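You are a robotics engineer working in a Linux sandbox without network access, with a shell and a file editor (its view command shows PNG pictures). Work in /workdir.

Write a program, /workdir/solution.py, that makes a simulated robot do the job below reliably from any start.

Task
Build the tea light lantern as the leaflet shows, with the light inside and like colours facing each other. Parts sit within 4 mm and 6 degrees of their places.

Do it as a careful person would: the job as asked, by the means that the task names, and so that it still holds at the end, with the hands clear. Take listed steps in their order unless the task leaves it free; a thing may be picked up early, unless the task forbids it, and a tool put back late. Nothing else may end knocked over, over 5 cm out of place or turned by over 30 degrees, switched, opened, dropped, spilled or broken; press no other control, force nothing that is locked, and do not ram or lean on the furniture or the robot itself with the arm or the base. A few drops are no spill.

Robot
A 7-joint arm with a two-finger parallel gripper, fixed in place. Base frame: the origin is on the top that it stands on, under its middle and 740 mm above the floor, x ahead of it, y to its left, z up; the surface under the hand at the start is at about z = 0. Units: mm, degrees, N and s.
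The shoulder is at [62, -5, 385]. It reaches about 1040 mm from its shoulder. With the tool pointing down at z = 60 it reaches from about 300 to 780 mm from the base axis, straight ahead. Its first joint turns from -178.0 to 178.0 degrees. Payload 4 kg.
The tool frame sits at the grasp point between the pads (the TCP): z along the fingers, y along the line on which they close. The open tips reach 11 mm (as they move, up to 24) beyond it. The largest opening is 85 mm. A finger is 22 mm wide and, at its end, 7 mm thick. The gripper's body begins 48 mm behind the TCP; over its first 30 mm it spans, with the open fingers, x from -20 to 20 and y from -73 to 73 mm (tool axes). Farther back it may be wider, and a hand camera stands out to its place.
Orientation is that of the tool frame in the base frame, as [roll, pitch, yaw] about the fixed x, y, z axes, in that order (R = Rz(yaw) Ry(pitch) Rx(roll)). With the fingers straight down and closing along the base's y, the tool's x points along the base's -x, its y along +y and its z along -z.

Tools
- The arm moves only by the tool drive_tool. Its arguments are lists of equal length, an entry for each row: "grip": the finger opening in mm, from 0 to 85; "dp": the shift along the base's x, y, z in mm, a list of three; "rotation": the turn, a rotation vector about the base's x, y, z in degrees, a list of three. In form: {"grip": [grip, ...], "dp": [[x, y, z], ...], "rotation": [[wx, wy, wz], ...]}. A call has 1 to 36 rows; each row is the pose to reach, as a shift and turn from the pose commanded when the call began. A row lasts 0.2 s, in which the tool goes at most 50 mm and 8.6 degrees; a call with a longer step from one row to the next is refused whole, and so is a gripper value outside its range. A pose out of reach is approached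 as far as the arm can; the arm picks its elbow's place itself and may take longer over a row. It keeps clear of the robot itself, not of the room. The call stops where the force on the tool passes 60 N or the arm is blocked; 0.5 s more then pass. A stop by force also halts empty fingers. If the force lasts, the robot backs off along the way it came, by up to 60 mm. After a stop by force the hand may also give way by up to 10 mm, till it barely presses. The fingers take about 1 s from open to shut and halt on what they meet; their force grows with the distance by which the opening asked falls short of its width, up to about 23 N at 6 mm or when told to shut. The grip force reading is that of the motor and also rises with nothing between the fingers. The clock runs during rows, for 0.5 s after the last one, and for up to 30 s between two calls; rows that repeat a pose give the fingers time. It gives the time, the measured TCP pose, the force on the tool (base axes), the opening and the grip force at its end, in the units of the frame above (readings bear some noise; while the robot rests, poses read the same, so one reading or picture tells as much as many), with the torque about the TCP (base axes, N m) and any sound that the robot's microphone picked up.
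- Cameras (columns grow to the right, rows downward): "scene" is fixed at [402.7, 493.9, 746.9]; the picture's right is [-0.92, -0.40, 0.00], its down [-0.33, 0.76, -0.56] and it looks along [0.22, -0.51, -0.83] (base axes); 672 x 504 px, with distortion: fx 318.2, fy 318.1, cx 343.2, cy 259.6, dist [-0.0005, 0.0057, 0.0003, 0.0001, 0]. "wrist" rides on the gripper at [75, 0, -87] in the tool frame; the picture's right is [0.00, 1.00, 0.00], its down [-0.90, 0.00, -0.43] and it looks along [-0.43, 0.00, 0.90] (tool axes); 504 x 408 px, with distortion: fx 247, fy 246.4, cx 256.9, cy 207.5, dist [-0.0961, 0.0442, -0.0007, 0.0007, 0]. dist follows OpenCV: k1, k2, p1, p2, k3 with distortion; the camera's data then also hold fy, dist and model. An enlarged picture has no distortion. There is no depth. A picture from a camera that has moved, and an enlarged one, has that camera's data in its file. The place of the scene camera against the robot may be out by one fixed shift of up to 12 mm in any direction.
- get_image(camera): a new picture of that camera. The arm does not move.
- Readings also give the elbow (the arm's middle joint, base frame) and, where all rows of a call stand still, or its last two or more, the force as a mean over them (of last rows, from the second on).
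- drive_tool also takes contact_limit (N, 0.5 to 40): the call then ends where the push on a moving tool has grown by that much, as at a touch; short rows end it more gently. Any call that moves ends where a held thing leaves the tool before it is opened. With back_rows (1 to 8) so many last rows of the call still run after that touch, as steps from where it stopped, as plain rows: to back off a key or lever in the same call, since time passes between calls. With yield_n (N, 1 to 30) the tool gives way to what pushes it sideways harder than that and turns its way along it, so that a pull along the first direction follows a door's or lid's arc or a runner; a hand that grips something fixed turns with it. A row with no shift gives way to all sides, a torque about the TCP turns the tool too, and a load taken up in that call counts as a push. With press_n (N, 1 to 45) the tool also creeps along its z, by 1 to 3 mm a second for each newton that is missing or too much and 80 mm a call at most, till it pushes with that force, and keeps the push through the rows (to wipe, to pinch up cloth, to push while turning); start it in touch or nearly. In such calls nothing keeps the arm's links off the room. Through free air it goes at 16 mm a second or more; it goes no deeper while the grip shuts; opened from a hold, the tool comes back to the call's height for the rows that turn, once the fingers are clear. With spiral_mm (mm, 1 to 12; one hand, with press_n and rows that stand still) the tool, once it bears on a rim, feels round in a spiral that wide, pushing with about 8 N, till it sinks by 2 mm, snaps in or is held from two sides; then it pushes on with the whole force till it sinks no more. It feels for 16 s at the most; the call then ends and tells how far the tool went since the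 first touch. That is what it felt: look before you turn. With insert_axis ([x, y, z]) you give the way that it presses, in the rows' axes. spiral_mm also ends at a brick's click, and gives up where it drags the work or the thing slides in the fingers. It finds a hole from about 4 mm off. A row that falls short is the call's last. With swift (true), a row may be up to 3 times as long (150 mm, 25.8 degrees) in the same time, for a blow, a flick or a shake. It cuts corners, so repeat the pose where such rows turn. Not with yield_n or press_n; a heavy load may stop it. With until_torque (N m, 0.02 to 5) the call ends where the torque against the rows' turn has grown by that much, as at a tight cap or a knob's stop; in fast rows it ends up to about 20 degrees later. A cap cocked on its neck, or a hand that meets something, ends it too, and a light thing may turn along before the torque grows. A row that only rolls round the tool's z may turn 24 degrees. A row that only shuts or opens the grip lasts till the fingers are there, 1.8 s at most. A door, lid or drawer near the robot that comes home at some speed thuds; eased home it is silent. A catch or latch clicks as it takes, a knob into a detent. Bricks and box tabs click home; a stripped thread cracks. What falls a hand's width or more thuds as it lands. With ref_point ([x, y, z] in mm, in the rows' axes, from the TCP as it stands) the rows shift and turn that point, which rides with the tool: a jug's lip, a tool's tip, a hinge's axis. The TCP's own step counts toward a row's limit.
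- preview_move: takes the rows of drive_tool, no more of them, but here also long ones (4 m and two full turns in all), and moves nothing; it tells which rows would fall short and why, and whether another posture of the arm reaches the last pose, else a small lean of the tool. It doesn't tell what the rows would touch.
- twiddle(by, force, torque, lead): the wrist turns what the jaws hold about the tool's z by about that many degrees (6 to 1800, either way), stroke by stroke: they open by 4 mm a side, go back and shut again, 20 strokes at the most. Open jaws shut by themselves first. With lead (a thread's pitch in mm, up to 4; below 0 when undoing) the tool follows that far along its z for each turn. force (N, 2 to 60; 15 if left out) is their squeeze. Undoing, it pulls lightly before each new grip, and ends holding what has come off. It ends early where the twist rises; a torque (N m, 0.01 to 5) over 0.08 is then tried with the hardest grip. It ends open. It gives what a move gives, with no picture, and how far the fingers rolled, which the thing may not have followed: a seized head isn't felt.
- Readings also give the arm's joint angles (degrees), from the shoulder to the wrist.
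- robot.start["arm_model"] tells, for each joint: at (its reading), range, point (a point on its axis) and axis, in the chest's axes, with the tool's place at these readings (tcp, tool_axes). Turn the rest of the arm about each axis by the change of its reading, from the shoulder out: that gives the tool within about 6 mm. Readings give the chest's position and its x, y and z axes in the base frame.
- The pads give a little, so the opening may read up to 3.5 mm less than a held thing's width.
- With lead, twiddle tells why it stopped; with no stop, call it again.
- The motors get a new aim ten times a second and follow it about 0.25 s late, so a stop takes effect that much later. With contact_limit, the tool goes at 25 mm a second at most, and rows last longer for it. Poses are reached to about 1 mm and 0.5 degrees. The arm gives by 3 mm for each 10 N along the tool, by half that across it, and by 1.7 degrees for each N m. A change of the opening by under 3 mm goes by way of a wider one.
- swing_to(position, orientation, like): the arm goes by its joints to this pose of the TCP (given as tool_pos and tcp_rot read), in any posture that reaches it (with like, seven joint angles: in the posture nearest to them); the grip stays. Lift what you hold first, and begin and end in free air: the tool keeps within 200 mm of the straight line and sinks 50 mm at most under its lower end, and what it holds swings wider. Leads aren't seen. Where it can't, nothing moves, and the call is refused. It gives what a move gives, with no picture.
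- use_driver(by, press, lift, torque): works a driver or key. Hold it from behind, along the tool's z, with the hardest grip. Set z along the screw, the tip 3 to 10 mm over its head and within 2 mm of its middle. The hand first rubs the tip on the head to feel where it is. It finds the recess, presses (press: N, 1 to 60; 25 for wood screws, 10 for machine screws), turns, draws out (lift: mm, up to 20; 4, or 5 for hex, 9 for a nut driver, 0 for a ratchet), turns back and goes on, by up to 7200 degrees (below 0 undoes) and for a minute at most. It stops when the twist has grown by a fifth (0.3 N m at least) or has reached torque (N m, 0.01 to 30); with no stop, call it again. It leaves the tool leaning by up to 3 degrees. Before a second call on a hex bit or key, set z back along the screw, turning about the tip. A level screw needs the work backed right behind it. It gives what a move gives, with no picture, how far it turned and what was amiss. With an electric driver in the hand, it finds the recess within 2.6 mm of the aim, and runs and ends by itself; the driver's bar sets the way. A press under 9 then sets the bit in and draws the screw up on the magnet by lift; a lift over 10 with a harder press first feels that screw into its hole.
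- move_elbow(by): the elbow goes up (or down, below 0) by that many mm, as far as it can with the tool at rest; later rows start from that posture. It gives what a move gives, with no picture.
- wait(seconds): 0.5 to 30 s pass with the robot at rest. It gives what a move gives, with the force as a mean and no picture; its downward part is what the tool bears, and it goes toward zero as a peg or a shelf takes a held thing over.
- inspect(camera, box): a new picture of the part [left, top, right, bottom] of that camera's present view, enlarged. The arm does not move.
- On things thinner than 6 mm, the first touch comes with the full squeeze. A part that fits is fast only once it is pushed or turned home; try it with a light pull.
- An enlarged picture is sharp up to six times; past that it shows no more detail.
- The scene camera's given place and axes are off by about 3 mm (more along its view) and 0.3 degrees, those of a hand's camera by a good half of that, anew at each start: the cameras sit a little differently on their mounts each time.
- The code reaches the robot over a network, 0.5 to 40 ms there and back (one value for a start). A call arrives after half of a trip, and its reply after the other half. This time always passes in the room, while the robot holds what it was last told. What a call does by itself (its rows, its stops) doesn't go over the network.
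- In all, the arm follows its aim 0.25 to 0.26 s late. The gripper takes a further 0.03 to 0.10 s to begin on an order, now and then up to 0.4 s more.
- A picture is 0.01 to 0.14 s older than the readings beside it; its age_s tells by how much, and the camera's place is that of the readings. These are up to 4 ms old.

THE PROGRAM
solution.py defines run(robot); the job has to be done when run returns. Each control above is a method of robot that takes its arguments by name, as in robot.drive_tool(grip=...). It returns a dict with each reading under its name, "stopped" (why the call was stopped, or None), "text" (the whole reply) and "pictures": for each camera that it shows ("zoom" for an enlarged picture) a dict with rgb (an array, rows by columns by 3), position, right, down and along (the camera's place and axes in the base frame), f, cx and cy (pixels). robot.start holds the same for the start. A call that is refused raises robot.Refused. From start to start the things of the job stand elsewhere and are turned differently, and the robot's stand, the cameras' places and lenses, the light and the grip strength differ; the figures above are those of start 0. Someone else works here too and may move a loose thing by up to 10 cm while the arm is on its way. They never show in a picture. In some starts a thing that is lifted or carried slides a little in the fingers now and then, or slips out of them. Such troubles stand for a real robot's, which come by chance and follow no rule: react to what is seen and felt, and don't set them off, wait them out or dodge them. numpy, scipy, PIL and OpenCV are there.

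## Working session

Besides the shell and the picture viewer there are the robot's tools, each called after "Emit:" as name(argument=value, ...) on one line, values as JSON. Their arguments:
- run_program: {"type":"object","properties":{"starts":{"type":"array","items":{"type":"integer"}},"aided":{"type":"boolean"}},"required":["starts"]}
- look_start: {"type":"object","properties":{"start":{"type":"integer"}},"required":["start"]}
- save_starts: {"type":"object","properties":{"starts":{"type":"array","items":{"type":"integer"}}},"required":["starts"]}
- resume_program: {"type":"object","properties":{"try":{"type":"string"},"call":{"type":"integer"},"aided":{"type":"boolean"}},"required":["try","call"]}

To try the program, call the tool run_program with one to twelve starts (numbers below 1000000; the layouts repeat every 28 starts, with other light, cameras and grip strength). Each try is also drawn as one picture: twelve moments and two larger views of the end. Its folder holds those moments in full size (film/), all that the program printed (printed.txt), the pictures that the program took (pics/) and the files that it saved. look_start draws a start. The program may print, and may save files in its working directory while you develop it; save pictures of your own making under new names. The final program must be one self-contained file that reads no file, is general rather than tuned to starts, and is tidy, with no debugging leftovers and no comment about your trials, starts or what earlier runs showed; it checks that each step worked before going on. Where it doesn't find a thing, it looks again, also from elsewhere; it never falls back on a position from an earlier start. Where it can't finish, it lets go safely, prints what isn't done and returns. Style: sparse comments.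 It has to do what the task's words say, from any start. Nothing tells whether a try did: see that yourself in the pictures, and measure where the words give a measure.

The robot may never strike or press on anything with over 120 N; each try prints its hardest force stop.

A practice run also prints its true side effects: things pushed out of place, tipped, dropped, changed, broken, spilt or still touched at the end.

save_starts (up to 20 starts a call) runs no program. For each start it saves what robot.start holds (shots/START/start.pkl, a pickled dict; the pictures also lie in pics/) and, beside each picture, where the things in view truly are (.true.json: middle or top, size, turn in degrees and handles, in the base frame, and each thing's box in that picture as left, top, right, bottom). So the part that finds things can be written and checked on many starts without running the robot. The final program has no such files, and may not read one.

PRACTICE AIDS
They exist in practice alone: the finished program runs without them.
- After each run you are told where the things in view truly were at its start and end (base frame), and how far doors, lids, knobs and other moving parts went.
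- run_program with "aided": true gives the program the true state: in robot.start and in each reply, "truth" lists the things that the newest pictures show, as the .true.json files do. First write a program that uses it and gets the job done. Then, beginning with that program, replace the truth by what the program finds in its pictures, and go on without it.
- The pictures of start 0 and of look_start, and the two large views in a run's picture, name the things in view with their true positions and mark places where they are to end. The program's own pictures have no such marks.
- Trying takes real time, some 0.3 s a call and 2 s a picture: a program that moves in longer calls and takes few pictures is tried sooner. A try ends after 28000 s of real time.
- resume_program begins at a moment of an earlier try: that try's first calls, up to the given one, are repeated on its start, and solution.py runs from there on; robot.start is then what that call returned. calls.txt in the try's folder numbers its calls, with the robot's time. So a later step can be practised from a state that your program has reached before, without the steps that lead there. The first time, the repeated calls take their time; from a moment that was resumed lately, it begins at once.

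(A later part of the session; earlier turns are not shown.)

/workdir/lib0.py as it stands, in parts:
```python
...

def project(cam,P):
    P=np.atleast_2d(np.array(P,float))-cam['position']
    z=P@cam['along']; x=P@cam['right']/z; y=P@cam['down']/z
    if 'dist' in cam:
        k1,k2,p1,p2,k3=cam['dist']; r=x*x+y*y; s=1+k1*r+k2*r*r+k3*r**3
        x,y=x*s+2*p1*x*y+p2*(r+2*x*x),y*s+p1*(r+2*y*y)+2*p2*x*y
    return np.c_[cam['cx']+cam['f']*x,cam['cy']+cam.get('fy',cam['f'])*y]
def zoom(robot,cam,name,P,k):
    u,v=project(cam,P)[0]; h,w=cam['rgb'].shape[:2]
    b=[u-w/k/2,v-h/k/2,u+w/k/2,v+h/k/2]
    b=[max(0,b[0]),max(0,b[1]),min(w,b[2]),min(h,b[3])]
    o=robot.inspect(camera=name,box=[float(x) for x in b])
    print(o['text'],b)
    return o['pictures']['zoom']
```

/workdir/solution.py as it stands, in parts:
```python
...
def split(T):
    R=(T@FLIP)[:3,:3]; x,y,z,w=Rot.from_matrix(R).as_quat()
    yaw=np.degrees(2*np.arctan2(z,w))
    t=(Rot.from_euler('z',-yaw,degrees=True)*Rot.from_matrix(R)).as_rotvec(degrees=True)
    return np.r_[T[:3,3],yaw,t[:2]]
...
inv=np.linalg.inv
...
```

```bash
cd /workdir; for s in 9 15 17; do echo == $s; grep -E '^#|^plan' runs/008_start$s/printed.txt | sed 's/array//' | grep -v seen | cut -c1-90; done; grep -A14 'PANEL 3' runs/008_start27/printed.txt | cut -c1-150;  grep -A22 'PANEL 3' runs/008_start0/printed.txt | cut -c1-150 | tail -14
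```

```text
== 9
plan 0.7909670805374355 (-30, np.float64(18.71320662285083), 60, 0)
# light near 12.0 gap 60.6 (([0., 0., 0.]), -68.0, 24)
# light up 17.1 gap 39.6 (([-0.99,  1.19, -0.8 ]), -71.0, 22)
# light over 20.6 gap 39.6 (([-0.61,  1.21, -1.1 ]), -101.0, 22)
# light in 25.0 gap 55.2 (([-1., -1.,  3.]), -104.0, 15)
# POST 0 3 1.9683542964565057 90 0
# up 37.4 gap 17.8 (([0.7, 0.2, 0.2]), 0.0, 0)
# over 48.4 gap 17.8 (([ 0.2 , -0.22,  0.8 ]), -90.0, 0)
# in 55.4 gap 35.2 (([ 0., -1.,  0.]), -90.0, 0)
# POST 1 2 12.23200179263541 270 15
# up 65.5 gap 18.2 (([-0.2 , -0.58, -0.7 ]), 0.0, 0)
== 15
plan 1.1011586691320017 (-30, np.float64(22.620376882657872), 60, 0)
# light near 18.4 gap 60.2 (([0., 0., 0.]), 136.0, 0)
# light up 24.2 gap 37.9 (([-0.16,  0.4 , -2.4 ]), 136.0, 0)
# light over 28.5 gap 37.9 (([ 0.91,  0.71, -2.5 ]), 106.0, 0)
# light in 32.4 gap 55.1 (([0., 0., 2.]), 113.0, 11)
# POST 0 3 2.009140238024058 90 0
# up 49.4 gap 18.0 (([-0.18,  0.48, -0.1 ]), 0.0, 0)
# over 57.5 gap 18.0 (([-0.2 ,  0.12, -0.1 ]), -90.0, 0)
# in 64.8 gap 34.9 (([1., 0., 0.]), -90.0, 0)
# POST 1 1 1.8483442649940485 0 0
# up 74.9 gap 18.0 (([-0.1 ,  0.22,  0.3 ]), 0.0, 0)
# over 82.9 gap 18.0 (([-0.18, -0.32,  0.2 ]), 90.0, 0)
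# in 89.6 gap 34.9 (([-1.,  0.,  0.]), 90.0, 0)
# POST 2 2 3.4275279523878877 270 0
# up 104.7 gap 17.9 (([-0.2 ,  0.08,  0.1 ]), 0.0, 0)
# over 116.6 gap 17.9 (([-0.15, -0.48,  0.2 ]), 180.0, 0)
# in 123.1 gap 34.8 (([0., 0., 0.]), 180.0, 0)
# POST 3 0 3.8478320614368773 0 -5
# up 135.1 gap 18.1 (([0.02, 0.52, 1.2 ]), 0.0, 0)
# over 144.2 gap 18.1 (([0.12, 0.22, 1.8 ]), 0.0, 0)
# in 151.2 gap 34.7 (([0., 1., 0.]), 0.0, 0)
# PANEL 0 2.246108080286477 0 0
# up 163.4 gap 5.3 (([-0.02,  0.7 ,  0.4 ]), -90.0, 0)
# over 170.7 gap 5.3 (([0.48, 0.8 , 0.3 ]), -90.0, 0)
# in 179.9 gap 20.0 (([-1.,  1.,  0.]), -90.0, 0)
# PANEL 2 3.9368124466219676 0 0
# up 190.7 gap 5.1 (([ 0.6 ,  0.62, -1.  ]), -90.0, 0)
# over 198.3 gap 5.1 (([-0.3 ,  0.62, -0.4 ]), -90.0, 0)
# in 207.9 gap 20.0 (([0., 2., 0.]), -90.0, 0)
# PANEL 1 1.2895552050136907 0 0
# up 217.7 gap 5.4 (([-0.2 ,  0.22, -0.6 ]), -90.0, 0)
# over 225.6 gap 5.4 (([ 0.28,  0.3 , -0.8 ]), 180.0, 0)
# in 235.1 gap 20.2 (([0., 1., 0.]), 180.0, 0)
# PANEL 3 6.99759169190078 0 10
# up 247.4 gap 5.2 (([ 0.05, -0.86,  1.  ]), -90.0, 0)
# over 253.8 gap 5.2 (([-0.35,  0.15,  0.9 ]), -180.0, 0)
# in 263.1 gap 20.1 (([0., 0., 0.]), -180.0, 0)
plan 12.065418021357052 (-3.0, np.float64(46.296391239501496), 30, 20)
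# roof near 267.4 gap 44.9 (([0., 0., 0.]), 93.0, 0)
# roof up 272.2 gap 19.5 (([-0.61, -0.12,  0.85]), 93.0, 0)
# roof over 277.1 gap 19.5 (([-0.73, -0.68,  0.74]), 90.0, 0)
# roof in 282.5 gap 45.6 (([0., 0., 0.]), 90.0, 0)
== 17
plan 7.266854863185797 (90, np.float64(13.999999999999986), -90, 0)
# light near 18.4 gap 60.7 (([0., 0., 0.]), 3.0, 0)
# light up 23.4 gap 38.1 (([-0.4 , -0.12,  0.5 ]), 3.0, 0)
# light over 29.9 gap 38.1 (([0.3, 0.3, 0.1]), 94.0, 0)
# light in 34.9 gap 55.6 (([ 1.,  0., -1.]), 94.0, 0)
# POST 0 2 3.550030649257623 270 0
# up 50.7 gap 18.3 (([0.28, 0.28, 1.2 ]), 0.0, 0)
# over 60.2 gap 18.3 (([-0.08, -0.4 ,  0.3 ]), 180.0, 0)
# in 66.6 gap 35.0 (([1., 0., 0.]), 180.0, 0)
# POST 1 3 8.39539784787606 0 -10
# up 78.2 gap 17.9 (([ 0. , -0.1, -0.3]), 0.0, 0)
# over 85.5 gap 17.9 (([-0.42,  0.18, -0.2 ]), -90.0, 0)
# in 92.2 gap 35.0 (([1., 1., 0.]), -90.0, 0)
# POST 2 1 14.119462818343553 0 -20
# up 102.8 gap 18.2 (([0.95, 0.34, 0.1 ]), 0.0, 0)
# over 108.6 gap 18.2 (([-0.47,  0.15, -0.3 ]), 90.0, 0)
# in 115.4 gap 35.1 (([0., 0., 0.]), 90.0, 0)
# POST 3 0 18.337811502143406 0 -30
# up 127.8 gap 18.1 (([-0. , -0.2, -0.4]), 0.0, 0)
# over 134.7 gap 18.1 (([-0.3,  0.2, -0.3]), 0.0, 0)
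# in 142.0 gap 35.3 (([0., 0., 0.]), 0.0, 0)
# PANEL 0 3.08372728592356 0 0
# up 153.9 gap 5.0 (([-0.1,  0.1,  0.7]), -90.0, 0)
# over 161.4 gap 5.0 (([-0.5,  0.1,  0.7]), -90.0, 0)
# in 170.5 gap 20.0 (([0., 1., 0.]), -90.0, 0)
# PANEL 2 3.0167269565499724 0 0
# up 182.7 gap 5.3 (([0.1, 0.8, 0.4]), -90.0, 0)
# over 189.0 gap 5.3 (([-0.2,  0.7, -1.7]), -90.0, 0)
# in 198.8 gap 19.8 (([0., 0., 0.]), -90.0, 0)
# PANEL 1 1.5270733975293782 0 0
# up 207.4 gap 5.1 (([ 0.18,  0.12, -0.9 ]), -90.0, 0)
# over 213.8 gap 5.1 (([ 0.62, -0.2 , -0.7 ]), 180.0, 0)
# in 223.6 gap 19.8 (([0., 0., 0.]), 180.0, 0)
# PANEL 3 1.5774430560418653 0 0
# up 237.0 gap 5.9 (([ -0.36,   0.62, -25.1 ]), -90.0, 1)
# over 243.4 gap 5.0 (([  0.9 ,   0.08, -25.3 ]), -180.0, 0)
# in 245.9 gap 20.0 (([0., 0., 0.]), -180.0, 0)
plan 0.27337174224006416 (-9.0, np.float64(65.88640804699818), 0, 0)
# roof near 250.6 gap 45.0 (([0., 0., 0.]), 99.0, 0)
# roof up 255.3 gap 19.7 (([ 0.14,  0.36, -1.7 ]), 99.0, 0)
# roof over 262.0 gap 19.7 (([-0.13,  0.49, -0.9 ]), 90.0, 0)
# roof in 268.0 gap 45.0 (([2., 0., 0.]), 90.0, 0)
# PANEL 3 1.3839621939439442 0 0
  aim [275. 220. 190.] err [-0.4 -0.1  1.1] [ 0.2 -0.1 -0.1] F [0.3, 0.0, -0.3] g 24.7 0.1 [ 94.  37.  70. 131. -50.  47. 101.] None []
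  aim [275. 220. 160.] err [-0.9  0.7 -0.2] [ 0.1  0.1 -0.3] F [0.9, -0.7, 0.0] g 24.7 0.1 [ 90.  41.  64. 133. -58.  44. 107.] None []
# seen 233.6 gap 24.7 (array([0. , 0. , 0.5]), -90.0, 0)
  aim [275. 220. 102.] err [-0.8  1.1  1.2] [ 0.1  0.1 -0.3] F [-1.5, -0.3, -0.3] g 24.7 0.0 [ 83.  48.  54. 134. -74.  39. 119.] None []
  aim [275.64 219.12 101.04] err [-0.84  1.18  0.76] [ 0.2  0.1 -0.3] F [-0.7, -0.2, -0.2] g 24.7 0.0 [ 82.  48.  53. 134. -75.  38. 120.] None []
  aim [275.64 219.12 101.04] err [-0.94  1.28  0.76] [ 0.2 -0.  -0.3] F [-0.15, -0.01, -0.23] g 5.0 22.7 [ 82.  48.  53. 134. -75.  38. 120.] None []
  aim [275.64 219.12 126.04] err [-0.94  1.28 -0.04] [ 0.2 -0.  -0.3] F [0.5, -0.2, -0.3] g 5.0 9.9 [ 85.  44.  57. 134. -67.  40. 114.] None []
# up 240.6 gap 5.0 (array([  0.3 ,  -0.56, -23.5 ]), -90.0, 0)
  aim [275. 220. 160.] err [ 0.   1.6 -1. ] [ 0.2  0.1 -0.3] F [-0.4, -0.8, -0.1] g 5.0 23.0 [ 90.  41.  64. 133. -58.  44. 107.] None []
  aim [275. 220. 255.] err [-2.4 -1.1  0.6] [ 0.1 -0.  -0.3] F [-0.3, -0.2, -1.2] g 5.0 22.4 [105.  30.  83. 126. -37.  56.  90.] None []
  aim [550. 227. 255.] err [-1.8  1.8 -0.3] [ 0.1 -0.2 -0.3] F [0.0, -0.2, -1.0] g 5.0 22.1 [ 61.  60.  80.  82. -58.  86.  16.] None []
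  aim [550. 227. 236.] err [1.8 0.7 9.4] [ 0.3 -0.3 -0.3] F [3.3, -0.5, 14.8] g 5.0 22.5 [ 61.  61.  80.  82. -60.  85.  17.] None []
  aim [548.56 226.44 228.48] err [0.94 0.86 4.92] [ 0.2 -0.  -0.3] F [1.2, -0.3, 7.6] g 5.0 23.4 [ 61.  61.  79.  83. -60.  84.  18.] None []
  aim [548.96 226.2  230.56] err [0.44 0.8  2.74] [ 0.1 -0.1 -0.3] F [1.6, 0.2, 4.8] g 5.0 23.0 [ 61.  61.  79.  83. -60.  84.  18.] None []
  aim [775.8  229.04 102.16] err [-1.1   0.76  0.14] [ 0.    0.17 -0.1 ] F [-0.4, -0.2, 0.1] g 24.8 0.0 [ -1.  85. -46.  23.  17.  73.  82.] None []
  aim [775.8  229.04 102.16] err [-1.1   0.66  0.14] [ 0.    0.17 -0.1 ] F [0.14, 0.1, -0.01] g 5.1 20.8 [ -1.  85. -46.  23.  17.  73.  82.] None []
  aim [775.8  229.04 127.16] err [-0.2   0.36  0.34] [ 0.    0.17 -0.1 ] F [0.0, -0.4, -0.4] g 5.1 20.5 [ -1.  83. -46.  22.  16.  75.  81.] None []
# up 243.1 gap 5.1 (array([-0.47,  0.6 , -0.  ]), 90.0, 0)
  aim [775. 230. 160.] err [-1.4  0.3  1.4] [ 0.1   0.09 -0.05] F [0.6, 0.4, 0.6] g 5.1 20.5 [ -1.  80. -46.  23.  16.  76.  79.] None []
  aim [692.5 240.5 255. ] err [-0.9 -0.1 -0.7] [ 0.1   0.17 -0.1 ] F [-0.6, 0.2, 0.8] g 5.1 20.6 [-10.  63. -50.  54.  16.  66.  69.] None []
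  aim [500. 223. 255.] err [ 0.7 -0.8  1.2] [ 0.17 -0.3  -0.1 ] F [0.3, -0.5, -0.2] g 5.1 20.4 [ 66.  26.  38. 120.   3.  13. -38.] None []
  aim [500. 223. 236.] err [0.7 0.2 0.9] [ 0.17 -0.3   0.  ] F [0.3, 0.2, -0.3] g 5.1 20.8 [ 64.  29.  36. 121.   2.  10. -38.] None []
  aim [499.44 222.84 235.28] err [0.46 0.36 0.32] [ 0.09 -0.3   0.05] F [0.4, 0.9, -0.9] g 5.1 20.6 [ 65.  29.  36. 121.   2.  10. -38.] None []
# over 250.3 gap 5.1 (array([ 0.87, -0.27, -5.1 ]), 0.0, 3)
  aim [499.44 222.84 215.28] err [-0.14  1.06 14.02] [ 0.17 -0.4   0.  ] F [0.2, 0.4, 1.2] g 5.1 20.7 [ 64.  30.  36. 121.   2.   8. -38.] stopped in 
  aim [499.3 223.9 229.3] err [ 0.   0.1 -0.1] [0. 0. 0.] F [0.01, 0.1, 0.13] g 19.8 0.1 [ 64.  30.  36. 121.   2.   8. -38.] None ['heard: thud']
  aim [499.3 223.9 299.3] err [-0.4 -1.2  0.7] [0.09 0.1  0.05] F [-0.3, -0.5, 0.6] g 19.8 0.1 [ 70.  21.  42. 117.   5.  21. -38.] None []
# in 254.5 gap 19.8 (array([-42.,  41.,   0.]), 90.0, 0)
```

```bash
cd /workdir; grep -ho "heard[^']*" runs/00*/printed.txt | sort | uniq -c; mkdir -p src data; cat > src/a_base.py <<'E'
"""Builds the tea light lantern: light, four posts, red panels, blue panels, roof.

Poses are 4x4 matrices in the base frame (mm, degrees). The kit frame has its origin under the
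plinth's middle, x towards the rack of posts and y away from the leaflet.
"""
import itertools

import cv2
import numpy as np
from numpy.linalg import inv, norm
from scipy.ndimage import map_coordinates
from scipy.optimize import least_squares
from scipy.spatial.transform import Rotation

# ---------------------------------------------------------------- poses

FLIP = np.diag([1.0, -1.0, -1.0, 1.0])


def pose(p=(0, 0, 0), yaw=0, tilt=(0, 0)):
    return nudge(np.r_[p, 0, 0, yaw]) @ nudge(np.r_[0, 0, 0, tilt, 0])


def nudge(d):
    """Pose(s) from a shift and a rotation vector."""
    d = np.asarray(d, float)
    T = np.tile(np.eye(4), d.shape[:-1] + (1, 1))
    T[..., :3, :3] = Rotation.from_rotvec(np.radians(d[..., 3:])).as_matrix()
    T[..., :3, 3] = d[..., :3]
    return T


def rotvec(R):
    return Rotation.from_matrix(R[:3, :3]).as_rotvec(degrees=True)


def apply(T, P):
    return np.asarray(P, float) @ T[:3, :3].T + T[:3, 3]


def shifted(T, d):
    T = T.copy()
    T[:3, 3] += d
    return T


def raised(T, dz):
    return shifted(T, (0, 0, dz))


def wrap(angle):
    return (angle + 180) % 360 - 180


def lean(T):
    return np.degrees(np.arccos(np.clip(T[2, 2], -1, 1)))


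def heading(T):
    """Yaw of a pose that is a turn about the vertical followed by a tilt."""
    return np.degrees(np.arctan2(T[1, 0] - T[0, 1], T[0, 0] + T[1, 1]))


def rigid(A):
    u, _, vt = np.linalg.svd(A)
    return u @ vt


def box_points(boxes, pitch):
    """Points on the faces of boxes given as (x0, x1, y0, y1, z0, z1)."""
    points = []
    for b in boxes:
        lo, hi = np.array(b[::2], float), np.array(b[1::2], float)
        axes = [np.linspace(a, c, 2 + int((c - a) / pitch)) for a, c in zip(lo, hi)]
        grid = np.stack(np.meshgrid(*axes), -1).reshape(-1, 3)
        points.append(grid[((grid == lo) | (grid == hi)).any(1)])
    return np.vstack(points)


def clearance(points, solids):
    """Least distance from points to solids, each a (pose, box); negative inside."""
    least = np.inf
    for T, b in solids:
        Q = (points - T[:3, 3]) @ T[:3, :3]
        out = np.maximum(np.array(b[::2]) - Q, Q - np.array(b[1::2]))
        least = min(least, (norm(np.maximum(out, 0), axis=1) + np.minimum(out.max(1), 0)).min())
    return least


class Failure(Exception):
    pass


E
cat > src/b_arm.py <<'E'
# ---------------------------------------------------------------- the robot

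SHOULDER = np.array([60.0, 0.0, 385.0])
UPPER_ARM, FOREARM, HAND = 420.8, 314.3, 309.5
STAND = [(np.eye(4), b) for b in ((-95, 130, -135, 225, 0, 102), (10, 110, -50, 50, 0, 440),
                                  (-105, -15, 120, 210, 0, 900))]


def finger_reach(gap):
    """How far the finger tips stand out beyond the TCP."""
    return 24 - 57.15 * (0.996 - np.sqrt(1 - (gap / 114.3 - 0.088) ** 2))


def finger_boxes(gap):
    tip, half = finger_reach(gap), gap / 2
    one = [(-11, 11, half, half + 7.5, tip - 38, tip), (-12, 12, half + 5, half + 14, tip - 42, tip - 14),
           (-19, 19, half + 2, half + 30, -55, tip - 40)]
    return one + [(a, b, -d, -c, e, f) for a, b, c, d, e, f in one]


def hand_points(gap):
    near = finger_boxes(gap) + [(-20, 20, -73, 73, -78, -48), (50, 100, -22, 22, -120, -72),
                                (-70, -35, -22, 22, -130, -75), (-38, 38, -60, 60, -100, -78)]
    far = [(-42, 42, -42, 42, -350, -100), (30, 90, -50, 50, -200, -135)]
    return np.vstack([box_points(near, 17), box_points(far, 35)])


def bearing(T):
    """Direction of the wrist, seen from the shoulder."""
    wrist = T[:3, 3] - HAND * T[:3, 2] - SHOULDER
    return np.degrees(np.arctan2(wrist[1], wrist[0]))


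def top_elbow(T):
    """Wrist and highest elbow for a tool pose, from the shoulder; None if out of reach."""
    wrist = T[:3, 3] - HAND * T[:3, 2] - SHOULDER
    d = norm(wrist)
    if not 252 < d < 727 or np.hypot(*wrist[:2]) < 150:
        return None
    along = wrist / d
    up = np.array([0, 0, 1.0]) - along * along[2]
    a = (d * d + UPPER_ARM ** 2 - FOREARM ** 2) / (2 * d)
    return wrist, along * a + up / norm(up) * np.sqrt(UPPER_ARM ** 2 - a * a)


def strain(T):
    """Cost of a tool pose for the arm: 0 at ease, infinite beyond its joints' ranges."""
    links = top_elbow(T)
    if links is None or T[2, 2] > -0.2:
        return np.inf
    wrist, elbow = links
    bend = np.degrees(np.arccos(np.clip((wrist - elbow) @ T[:3, 2] / FOREARM, -1, 1)))
    twist = abs(wrap(heading(T @ FLIP) - bearing(T)))
    if bend > 110 or twist > 165:
        return np.inf
    d = norm(wrist)
    return (0.7 * max(0, d - 700) + 0.5 * max(0, 280 - d) + max(0, bend - 95)
            + 0.3 * max(0, twist - 110) + 0.01 * twist)


def to_coords(T, near=None):
    """Position, yaw and tilt of a tool pose; yaw is unwrapped about `near` or the arm's bearing."""
    near = bearing(T) if near is None else near
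    yaw = near + wrap(heading(T @ FLIP) - near)
    return np.r_[T[:3, 3], yaw, rotvec(pose(yaw=-yaw) @ T @ FLIP)[:2]]


def from_coords(q):
    return pose(q[:3], q[3], q[4:]) @ FLIP


def steps(waypoints, step=40, turn=8):
    """Tool poses along straight legs between waypoints in coordinates."""
    poses = []
    for a, b in zip(waypoints, waypoints[1:]):
        n = int(np.ceil(max(norm(b[:3] - a[:3]) / step, norm(b[3:] - a[3:]) / turn) - 1e-6))
        poses += [from_coords(a + (b - a) * (i + 1) / n) for i in range(n)]
    return poses


def find_route(start, goal, points, solids, margin, least_rise=0):
    """The lowest way up, across and down that is in reach and keeps `points` clear of the solids."""
    def lifted(q, z):
        while z > q[2] and strain(from_coords(np.r_[q[:2], z, q[3:]])) == np.inf:
            z -= 15
        return np.r_[q[:2], max(z, q[2]), q[3:]]

    middle = (start[:2] + goal[:2]) / 2 - SHOULDER[:2]
    easy = SHOULDER[:2] + middle * 450 / norm(middle)
    low = max(min(start[2], goal[2]), start[2] + least_rise if least_rise else 0)
    for z in low + np.arange(0, 301, 30):
        a, b = lifted(start, z), lifted(goal, z)
        stops = [[]] + [[np.r_[xy, z, start[3:]], np.r_[xy, z, goal[3:]]] for xy in (goal[:2], start[:2], easy)]
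        for via in stops:
            across = [from_coords(a)] + steps([a] + via + [b], 18, 8)
            if any(strain(T) == np.inf for T in across[1:]):
                continue
            if all(clearance(np.vstack([apply(T, points) for T in across[k::4]]), solids) > margin
                   for k in range(min(4, len(across)))):
                return [start, a] + via + [b, goal]
    return None


class Arm:
    def __init__(self, robot):
        self.robot = robot
        self.read(robot.start)
        self.aim = self.T.copy()
        self.opening = 85.0
        self.yaw = bearing(self.T) + robot.start["joint angles"][6]

    def read(self, reply):
        self.reply = reply
        self.T = np.eye(4)
        self.T[:3, :3] = Rotation.from_euler("xyz", reply["tcp_rot"], degrees=True).as_matrix()
        self.T[:3, 3] = reply["tool_pos"]
        self.gap = reply["finger_gap"]

    def coords(self):
        return to_coords(self.aim, self.yaw)

    def drive(self, poses, **options):
        """Runs through the poses; False if the arm was stopped or fell short."""
        for first in range(0, len(poses), 36):
            rows, begin = poses[first:first + 36], self.aim
            self.read(self.robot.drive_tool(
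                grip=[float(self.opening)] * len(rows),
                dp=[(T[:3, 3] - begin[:3, 3]).tolist() for T in rows],
                rotation=[rotvec(T[:3, :3] @ begin[:3, :3].T).tolist() for T in rows], **options))
            short = "out of reach" in self.reply["text"] and norm(self.T[:3, 3] - rows[-1][:3, 3]) > 6
            done = not (self.reply["stopped"] or short)
            if not done:
                miss = [norm(T[:3, 3] - self.T[:3, 3]) + norm(rotvec(inv(T) @ self.T)) for T in rows]
                rows = rows[:int(np.argmin(miss)) + 1]
            for T in rows:
                self.yaw = to_coords(T, self.yaw)[3]
            self.aim = rows[-1].copy()
            if not done:
                way = self.aim[:3, 3] - begin[:3, 3]
                if "row's line" in (self.reply["stopped"] or "") and norm(way) > 0:
                    self.aim[:3, 3] += way * ((self.T[:3, 3] - self.aim[:3, 3]) @ way) / (way @ way)
                else:
                    self.aim = self.T.copy()
                return False
        return True

    def follow(self, waypoints, step=40, **options):
        poses = steps(waypoints, step) or [self.aim]
        return self.drive(poses + poses[-1:], **options)

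    def line(self, T, step=40, **options):
        return self.follow([self.coords(), to_coords(T, self.yaw)], step, **options)

    def slide(self, d, step=30, **options):
        return self.line(shifted(self.aim, d), step, **options)

    def servo(self, T, tolerance, point=(0, 0, 0), **options):
        """Corrects the aim until `point`, given in the tool frame, reads where T would put it."""
        for _ in range(7):
            at = apply(self.T, point)
            shift, turn = apply(T, point) - at, rotvec(T[:3, :3] @ self.T[:3, :3].T)
            if norm(shift[:2]) < tolerance and abs(shift[2]) < 1.5 and norm(turn) < 0.5:
                break
            gain = 1 if norm(shift) > 3 else 0.6
            move = nudge(np.r_[at + gain * shift, turn * (norm(turn) > 0.25)]) @ pose(-at)
            if not self.line(move @ self.aim, 12, **options):
                return False
        return True

    def grip(self, opening):
        self.opening = opening
        self.drive([self.aim] * 2)

    def lift_elbow(self):
        links = top_elbow(self.T)
        if links is not None and SHOULDER[2] + links[1][2] - self.reply["elbow"][2] > 45:
            self.read(self.robot.move_elbow(by=150))


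E
cat > src/exp1.py <<'E'
import pickle
np.set_printoptions(precision=2,suppress=True,linewidth=200)
from lib0 import project
E
python3 - <<'E'
src=open('lib0.py').read()
proj=src[src.index('def project'):src.index('def zoom')]
open('src/exp1.py','w').write('''import pickle
np.set_printoptions(precision=2,suppress=True,linewidth=200)
'''+proj+'''
_drive=Arm.drive
def drive(s,poses,**k):
    r=_drive(s,poses,**k); o=s.reply
    print('  %.1f'%o['time'],s.aim[:3,3],'err',s.T[:3,3]-s.aim[:3,3],'F',o.get('mean force',o['contact_force']),'g',o['finger_gap'],o['grip_force'],np.round(o['joint angles']),'el',o['elbow'],(o['stopped'] or '')[:40],[l for l in o['text'].split('\\n') if l[:5] in ('heard','out o')])
    return r
Arm.drive=drive
def run(robot):
    a=Arm(robot); REC=[]
    w=robot.start['pictures']['wrist']; T0=a.T.copy()
    def things(o): return o['truth']['things'] if isinstance(o['truth'],dict) else o['truth']
    def pic(tag,P=None,part=None):
        if P is None: o=robot.get_image(camera='wrist'); p=o['pictures']['wrist']
        else:
            uv=project(w,apply(T0@inv(a.T),P)); lo=uv.min(0); hi=uv.max(0); c=(lo+hi)/2; h=max((hi-lo)[0]/504,(hi-lo)[1]/408,1/6)*np.array([252,204])
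            h=np.minimum(h,[252,204]); c=np.clip(c,h,[504,408]-h)
            o=robot.inspect(camera='wrist',box=[float(x) for x in np.r_[c-h,c+h]]); p=o['pictures']['zoom']
        REC.append(dict(tag=tag,pic=p,T=a.T.copy(),gap=a.gap,truth=things(o),part=part,K=K,time=a.reply['time']))
        return things(o)
    def near(tr,name,p):
        L=[t for t in tr if name in t['name']]
        return min(L,key=lambda t:norm(np.array(t['centre'])-p)) if L else None
    BOX=dict(light=(-19,19,-19,19,0,38),post=(-9,9,-9,9,-17,100),window=(-37,37,-2.5,2.5,0,99),roof=(-58,58,-58,58,0,50))
    MID=dict(light=19,post=41.5,window=49.5,roof=25)
    def see(tag,kind,T,m=10):
        b=np.array(BOX[kind])+[-m,m]*3
        tr=pic(kind+' '+tag,apply(T,box_points([b],500)),T); p=apply(T,(0,0,MID[kind])); t=near(tr,'tea light' if kind=='light' else kind,p)
        e=None if t is None else np.array(t['centre'])-p
        print('#',kind,tag,a.reply['time'],'gap',a.gap,e,t and (t['yaw'],t['tilt']))
        return e is not None and norm(e)<3, t
    tr=things(robot.start)
    posts=[t for t in tr if 'post' in t['name']]
    yaw=posts[0]['yaw']; K=pose(posts[0]['centre'][:2]+[0],yaw)@pose((-125,-30,0)); C=K[:3,3]
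    light=near(tr,'tea light',C); roof=near(tr,'roof',C)
    fixed=STAND+[(K,(-67,67,-67,67,0,38)),(K,(108,302,14,46,0,28)),(K,(-288,-112,-12,82,0,24)),(K@pose((0,-192,0),0,(31,0)),(-330,330,-60,0,0,315)),(K,(-900,900,-600,-415,0,1500))]
    P={('post',i):K@pose((125+53*i,30,28)) for i in range(4)}
    P.update({('window',i):K@pose((-125-50*i,35,8),90) for i in range(4)})
    P['roof',0]=pose(roof['centre'][:2]+[8],roof['yaw']); P['light',0]=pose(np.array(light['centre'])-[0,0,19])
    def solids(skip=None): return fixed+[(T,BOX[k[0]]) for k,T in P.items() if k!=skip]
    def travel(T,extra=None,skip=None,margin=12,rise=0):
        pts=hand_points(a.opening)
        if extra is not None: pts=np.vstack([pts,extra])
        r=find_route(a.coords(),to_coords(T),pts,solids(skip),margin,rise)
        if r is None: raise Failure('no route')
        a.follow(r)
    a.slide((0,0,380-a.T[2,3]))
    b=bearing(pose(C)@FLIP)
    H=lambda p,y,t=0: pose(p,y,(0,t))@FLIP
    ys=min((yaw+90,yaw-90),key=lambda y:abs(wrap(y-b)))
    travel(H(C+[0,0,350],ys)); pic('over'); a.lift_elbow(); print('elbow',a.reply['text'],a.T[:3,3]-a.aim[:3,3])
    for u in (-120,120):
        travel(H(apply(K,(u,0,300)),ys,0)); pic('over')
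    pl=apply(K,box_points([(-66,66,-66,66,32,33)],500))
    for off,y,t in (((0,0,230),-80,0),((60,0,190),-30,15),((-60,0,190),30,-15),((0,0,130),90,0),((0,0,130),-90,0)):
        travel(H(apply(pose(C,b),off),b+y,t)); pic('plinth',pl,K)
    def job(key,grasps,goals,gap,depth):
        kind=key[0]; pts=hand_points(gap)
        for k in range(3):
            T=P[key]; best=(np.inf,)
            for c0,g in grasps:
                c=c0+strain(T@g)+strain(raised(T@g,70))
                if c>=best[0]: continue
                c2,j=min((strain(D@g)+strain(raised(D@g,depth+35)),j) for j,D in enumerate(goals)); c+=c2
                if c>=best[0]: continue
                c+=max(0,12-clearance(apply(T@g,pts),solids(key)))**2*.3
                if c<best[0]: best=(c,g,goals[j])
            c,g,D=best; G=T@g; print('# plan',key,c,to_coords(G),to_coords(D@g))
            a.opening=gap; a.lift_elbow()
            travel(raised(G,85 if kind!='light' else 110)); ok,t=see('seen',kind,T)
            if ok: a.servo(raised(G,55),.6); a.slide((0,0,-55),5,contact_limit=5); a.servo(G,.8); ok,t=see('at',kind,T)
            if ok or t is None: break
            a.slide((0,0,100)); t=near(pic('lost'),'tea light' if kind=='light' else kind,T[:3,3]); P[key]=pose(np.array(t['centre'])-[0,0,MID[kind]],t['yaw'])
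        a.grip(0); rel=inv(a.T)@T; see('held',kind,T)
        a.slide((0,0,45),10); ok,t=see('up',kind,a.T@rel)
        ex=apply(rel,box_points([np.array(BOX[kind])-[0,0,0,0,10,0]],15))
        travel(raised(D@inv(rel),depth+25),ex,key,8); ok,t=see('over',kind,a.T@rel)
        if not ok: raise Failure('slid')
        a.servo(raised(D@inv(rel),depth+4),.35,rel[:3,3]); see('near',kind,a.T@rel)
        if a.slide((0,0,-min(depth+6,14)),2,contact_limit=4) and depth>8: a.slide((0,0,8-depth),5,contact_limit=7)
        print('# seat',(a.T@rel)[:3,3]-D[:3,3]); see('down',kind,a.T@rel)
        if key==('post',0):
            a.slide((0,0,-12),1,contact_limit=22); a.slide((0,0,3),1); a.slide((0,0,12),1); a.slide((0,0,-6),1,contact_limit=4)
        a.grip(min(gap,a.gap+16)); a.slide((0,0,80)); P[key]=D; see('in',kind,D)
    try:
        rnd=lambda z,low:[(abs(t)*.6,pose((0,0,z),y,(0,t))@FLIP@pose((0,0,-(low+11*abs(np.tan(np.radians(t))))))) for y in range(0,360,15) for t in range(-45,46,5)]
        job(('light',0),rnd(12,22.5-5),[K@pose((0,0,32),y) for y in range(0,360,30)],60,6)
        socks=[K@pose((0,0,0),90*k)@pose((-42,-42,32)) for k in range(4)]
        gp=[(abs(t)*.6,pose((0,0,80),y,(0,t))@FLIP) for y in (0,90,180,270) for t in range(-45,46,5)]
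        M=[[min(c+strain(P['post',i]@g)+strain(raised(P['post',i]@g,70))+strain(D@g)+strain(raised(D@g,60)) for c,g in gp) for D in socks] for i in range(4)]
        perm=min(itertools.permutations(range(4)),key=lambda q:sum(M[i][q[i]] for i in range(4)))
        for i in range(4): job(('post',i),gp,[socks[perm[i]]],40,17)
        travel(H(C+[0,0,230],ys)); pic('frame',apply(K,box_points([(-56,56,-56,56,32,132)],500)),K)
        gw=[(abs(t)*.6,pose((0,0,81),y,(0,t))@FLIP) for y in (0,180) for t in range(-45,46,5)]
        for i,k in [(0,0),(2,2),(1,1),(3,3)]:
            job(('window',i),gw,[K@pose((0,0,0),90*k)@pose((0,-42,32),f) for f in (0,180)],25,100)
        job(('roof',0),rnd(42,24-7),[K@pose((0,0,124),y) for y in range(0,360,90)],45,8)
    finally:
        pickle.dump(REC,open('rec.pkl','wb'))
''')
E
cat src/a_base.py src/b_arm.py src/exp1.py > solution.py; python3 -c "import solution"
```

```text
      1 heard: thud
```

Emit:
run_program(starts=[1,9], aided=true)

```text
start 1: the program crashed; ended at 44 s after 31 calls; force stops 0; side effects: none; picture: runs/009_start1/film.png
truly, at the start (base frame, mm): battery tea light middle [764.0, 170.0, 27.0], turned -100.0 degrees; grooved lantern post middle [675.0, 215.0, 70.0], turned 0.0 degrees; grooved lantern post middle [728.0, 215.0, 70.0], turned 0.0 degrees; grooved lantern post middle [781.0, 215.0, 70.0], turned 0.0 degrees; grooved lantern post middle [834.0, 215.0, 70.0], turned 0.0 degrees; red window panel middle [425.0, 220.0, 58.0], turned -90.0 degrees; blue window panel middle [375.0, 220.0, 58.0], turned -90.0 degrees; red window panel middle [325.0, 220.0, 58.0], turned -90.0 degrees; blue window panel middle [275.0, 220.0, 58.0], turned -90.0 degrees; stepped lantern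 roof middle [365.0, 85.0, 33.0], turned -180.0 degrees; lantern leaflet middle [625.0, -112.0, 133.0], turned 178.0 degrees; marble lantern plinth middle [550.0, 185.0, 23.0], turned -180.0 degrees; black project board middle [550.0, 160.0, 15.0], turned -180.0 degrees
truly, at the end (base frame, mm): battery tea light middle [663.0, 149.0, 21.0], turned -81.0 degrees; grooved lantern post middle [675.0, 215.0, 70.0], turned 0.0 degrees; grooved lantern post middle [728.0, 215.0, 70.0], turned 0.0 degrees; grooved lantern post middle [781.0, 215.0, 70.0], turned 0.0 degrees; grooved lantern post middle [834.0, 215.0, 70.0], turned 0.0 degrees; red window panel middle [425.0, 220.0, 58.0], turned -90.0 degrees; blue window panel middle [375.0, 220.0, 58.0], turned -90.0 degrees; red window panel middle [325.0, 220.0, 58.0], turned -90.0 degrees; blue window panel middle [275.0, 220.0, 58.0], turned -90.0 degrees; stepped lantern roof middle [365.0, 85.0, 33.0], turned 180.0 degrees; marble lantern plinth middle [550.0, 185.0, 23.0], turned 180.0 degrees; black project board middle [550.0, 160.0, 15.0], turned -180.0 degrees; lantern leaflet middle [625.0, -112.0, 133.0], turned 178.0 degrees
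  0.2  0.9] F [-0.4, -0.9, 0.1] g 85.0 0.0 [ 24.  47.   6.  90.  -6.  43. -84.] el [343.8, 120.0, 670.4]  []
# plan ('light', 0) 16.71755200744008 [761.52 160.76  40.51  75.    -0.   -25.  ] [540.76 182.52  64.51  15.    -0.   -25.  ]
  31.4 [761.52 160.76 150.51] err [ 0.38  0.84 -0.31] F [0.3, -0.2, 0.5] g 60.7 0.2 [-14.  76. -59.  48.  37.  62.  56.] el [450.5, -108.6, 493.2]  []
# light seen 31.4 gap 60.7 [0. 0. 0.] (-100.0, 0)
  33.1 [761.15 159.92  95.82] err [-0.55  0.18 -0.92] F [0.7, 0.0, -0.7] g 60.7 0.0 [-14.  81. -58.  48.  40.  58.  57.] el [461.1, -110.8, 458.0]  []
  34.1 [761.71 160.32  96.18] err [-0.21  0.08 -1.28] F [0.0, 0.3, 0.5] g 60.7 0.0 [-14.  81. -58.  48.  40.  58.  57.] el [461.5, -110.0, 455.0]  []
  37.0 [761.71 160.32  41.18] err [ 0.29 -0.22 -0.78] F [0.5, -0.1, 0.5] g 60.7 0.0 [-13.  86. -57.  47.  40.  55.  59.] el [466.1, -101.1, 423.6]  []
  37.9 [761.42 160.72  41.25] err [ 0.68 -0.72 -0.45] F [-0.5, -0.1, 0.1] g 60.7 0.1 [-13.  85. -57.  47.  40.  55.  59.] el [465.9, -108.1, 423.9]  []
  38.8 [761.08 161.17  41.07] err [ 0.02 -0.47  0.73] F [0.0, -0.4, 0.6] g 60.7 0.1 [-14.  85. -57.  47.  40.  55.  58.] el [465.7, -107.3, 423.5]  []
# light at 38.8 gap 60.7 [0. 0. 0.] (-100.0, 0)
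  40.4 [761.08 161.17  41.07] err [ 0.12 -0.57  0.83] F [0.18, -0.14, 0.01] g 37.5 37.7 [-14.  85. -57.  47.  40.  55.  58.] el [465.7, -107.3, 423.5]  []
# light held 40.4 gap 37.5 [0. 0. 0.] (-100.0, 0)
  42.1 [761.08 161.17  86.07] err [ 0.62 -0.37  1.03] F [0.8, -0.9, -1.9] g 37.5 38.5 [-14.  81. -57.  48.  38.  57.  57.] el [457.4, -110.9, 452.1]  []
# light up 42.1 gap 37.5 [-0.51 -0.23 -0.22] (-100.0, 0)
  44.1 [599.3 141.5 114.2] err [0. 0. 0.] F [-1.6, -1.9, 0.1] g 37.5 0.1 [-28.  66. -55.  93.  44.  36.  40.] el [394.6, -186.4, 563.1] stopped in row 7: the arm was blocked; t []
# light over 44.1 gap 37.5 [ 60.91  -1.87 -78.28] (-81.0, 133)
Traceback (most recent call last):
  File "solution.py", line 367, in run
    job(('light',0),rnd(12,22.5-5),[K@pose((0,0,32),y) for y in range(0,360,30)],60,6)
    ~~~^^^^^^^^^^^^^^^^^^^^^^^^^^^^^^^^^^^^^^^^^^^^^^^^^^^^^^^^^^^^^^^^^^^^^^^^^^^^^^^
  File "solution.py", line 358, in job
    if not ok: raise Failure('slid')
               ^^^^^^^^^^^^^^^^^^^^^
<run_path>.Failure: slid

start 9: the program crashed; ended at 2 s after 1 calls; force stops 0; side effects: none; picture: runs/009_start9/film.png
truly, at the start (base frame, mm): battery tea light middle [573.0, 360.0, 25.0], turned -68.0 degrees; grooved lantern post middle [675.0, 265.0, 70.0], turned 0.0 degrees; grooved lantern post middle [728.0, 265.0, 70.0], turned 0.0 degrees; grooved lantern post middle [781.0, 265.0, 70.0], turned 0.0 degrees; grooved lantern post middle [834.0, 265.0, 70.0], turned 0.0 degrees; red window panel middle [425.0, 270.0, 58.0], turned -90.0 degrees; blue window panel middle [375.0, 270.0, 58.0], turned -90.0 degrees; red window panel middle [325.0, 270.0, 58.0], turned -90.0 degrees; blue window panel middle [275.0, 270.0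, 58.0], turned -90.0 degrees; stepped lantern roof middle [319.0, 150.0, 33.0], turned 9.0 degrees; lantern leaflet middle [629.0, -61.0, 133.0], turned 179.0 degrees; marble lantern plinth middle [550.0, 235.0, 23.0], turned -180.0 degrees; black project board middle [550.0, 210.0, 15.0], turned -180.0 degrees
truly, at the end (base frame, mm): battery tea light middle [573.0, 360.0, 25.0], turned -68.0 degrees; grooved lantern post middle [675.0, 265.0, 70.0], turned 0.0 degrees; grooved lantern post middle [728.0, 265.0, 70.0], turned 0.0 degrees; grooved lantern post middle [781.0, 265.0, 70.0], turned 0.0 degrees; grooved lantern post middle [834.0, 265.0, 70.0], turned 0.0 degrees; red window panel middle [425.0, 270.0, 58.0], turned -90.0 degrees; blue window panel middle [375.0, 270.0, 58.0], turned -90.0 degrees; red window panel middle [325.0, 270.0, 58.0], turned -90.0 degrees; blue window panel middle [275.0, 270.0, 58.0], turned -90.0 degrees; stepped lantern roof middle [319.0, 150.0, 33.0], turned 9.0 degrees; lantern leaflet middle [629.0, -61.0, 133.0], turned 179.0 degrees; marble lantern plinth middle [550.0, 235.0, 23.0], turned -180.0 degrees; black project board middle [550.0, 210.0, 15.0], turned -180.0 degrees
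  1.8 [542.   39.4 380. ] err [-0.1  1.1 -0.4] F [0.7, 1.9, -0.1] g 85.4 0.0 [-25.  34. -53.  78.  27.  81. 153.] el [263.9, -105.5, 732.5]  []
Traceback (most recent call last):
  File "solution.py", line 331, in run
    travel(H(C+[0,0,350],ys)); pic('over'); a.lift_elbow(); print('elbow',a.reply['text'],a.T[:3,3]-a.aim[:3,3])
    ~~~~~~^^^^^^^^^^^^^^^^^^^
  File "solution.py", line 325, in travel
    if r is None: raise Failure('no route')
                  ^^^^^^^^^^^^^^^^^^^^^^^^^
<run_path>.Failure: no route
```

```bash
cd /workdir; ls; ls src runs shots | head -80; cat src/a_base.py
```

```text
all.txt
data
lib0.py
lib1.py
lib2.py
mont.py
pics
runs
shots
solution.py
src
start0
t_ba.py
t_geo.py
tab.py
tools.py
v
runs:
002_start1
004_start1
005_start1
006_start1
007_start4
008_start0
008_start15
008_start17
008_start27
008_start8
008_start9
009_start1
009_start9

shots:
0
1
10
11
12
13
14
15
16
17
18
19
2
20
21
22
23
24
25
26
27
3
4
5
6
8
9

src:
a_base.py
b_arm.py
exp1.py
"""Builds the tea light lantern: light, four posts, red panels, blue panels, roof.

Poses are 4x4 matrices in the base frame (mm, degrees). The kit frame has its origin under the
plinth's middle, x towards the rack of posts and y away from the leaflet.
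"""
import itertools

import cv2
import numpy as np
from numpy.linalg import inv, norm
from scipy.ndimage import map_coordinates
from scipy.optimize import least_squares
from scipy.spatial.transform import Rotation

# ---------------------------------------------------------------- poses

FLIP = np.diag([1.0, -1.0, -1.0, 1.0])


def pose(p=(0, 0, 0), yaw=0, tilt=(0, 0)):
    return nudge(np.r_[p, 0, 0, yaw]) @ nudge(np.r_[0, 0, 0, tilt, 0])


def nudge(d):
    """Pose(s) from a shift and a rotation vector."""
    d = np.asarray(d, float)
    T = np.tile(np.eye(4), d.shape[:-1] + (1, 1))
    T[..., :3, :3] = Rotation.from_rotvec(np.radians(d[..., 3:])).as_matrix()
    T[..., :3, 3] = d[..., :3]
    return T


def rotvec(R):
    return Rotation.from_matrix(R[:3, :3]).as_rotvec(degrees=True)


def apply(T, P):
    return np.asarray(P, float) @ T[:3, :3].T + T[:3, 3]


def shifted(T, d):
    T = T.copy()
    T[:3, 3] += d
    return T


def raised(T, dz):
    return shifted(T, (0, 0, dz))


def wrap(angle):
    return (angle + 180) % 360 - 180


def lean(T):
    return np.degrees(np.arccos(np.clip(T[2, 2], -1, 1)))


def heading(T):
    """Yaw of a pose that is a turn about the vertical followed by a tilt."""
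    return np.degrees(np.arctan2(T[1, 0] - T[0, 1], T[0, 0] + T[1, 1]))


def rigid(A):
    u, _, vt = np.linalg.svd(A)
    return u @ vt


def box_points(boxes, pitch):
    """Points on the faces of boxes given as (x0, x1, y0, y1, z0, z1)."""
    points = []
    for b in boxes:
        lo, hi = np.array(b[::2], float), np.array(b[1::2], float)
        axes = [np.linspace(a, c, 2 + int((c - a) / pitch)) for a, c in zip(lo, hi)]
        grid = np.stack(np.meshgrid(*axes), -1).reshape(-1, 3)
        points.append(grid[((grid == lo) | (grid == hi)).any(1)])
    return np.vstack(points)


def clearance(points, solids):
    """Least distance from points to solids, each a (pose, box); negative inside."""
    least = np.inf
    for T, b in solids:
        Q = (points - T[:3, 3]) @ T[:3, :3]
        out = np.maximum(np.array(b[::2]) - Q, Q - np.array(b[1::2]))
        least = min(least, (norm(np.maximum(out, 0), axis=1) + np.minimum(out.max(1), 0)).min())
    return least


class Failure(Exception):
    pass
```

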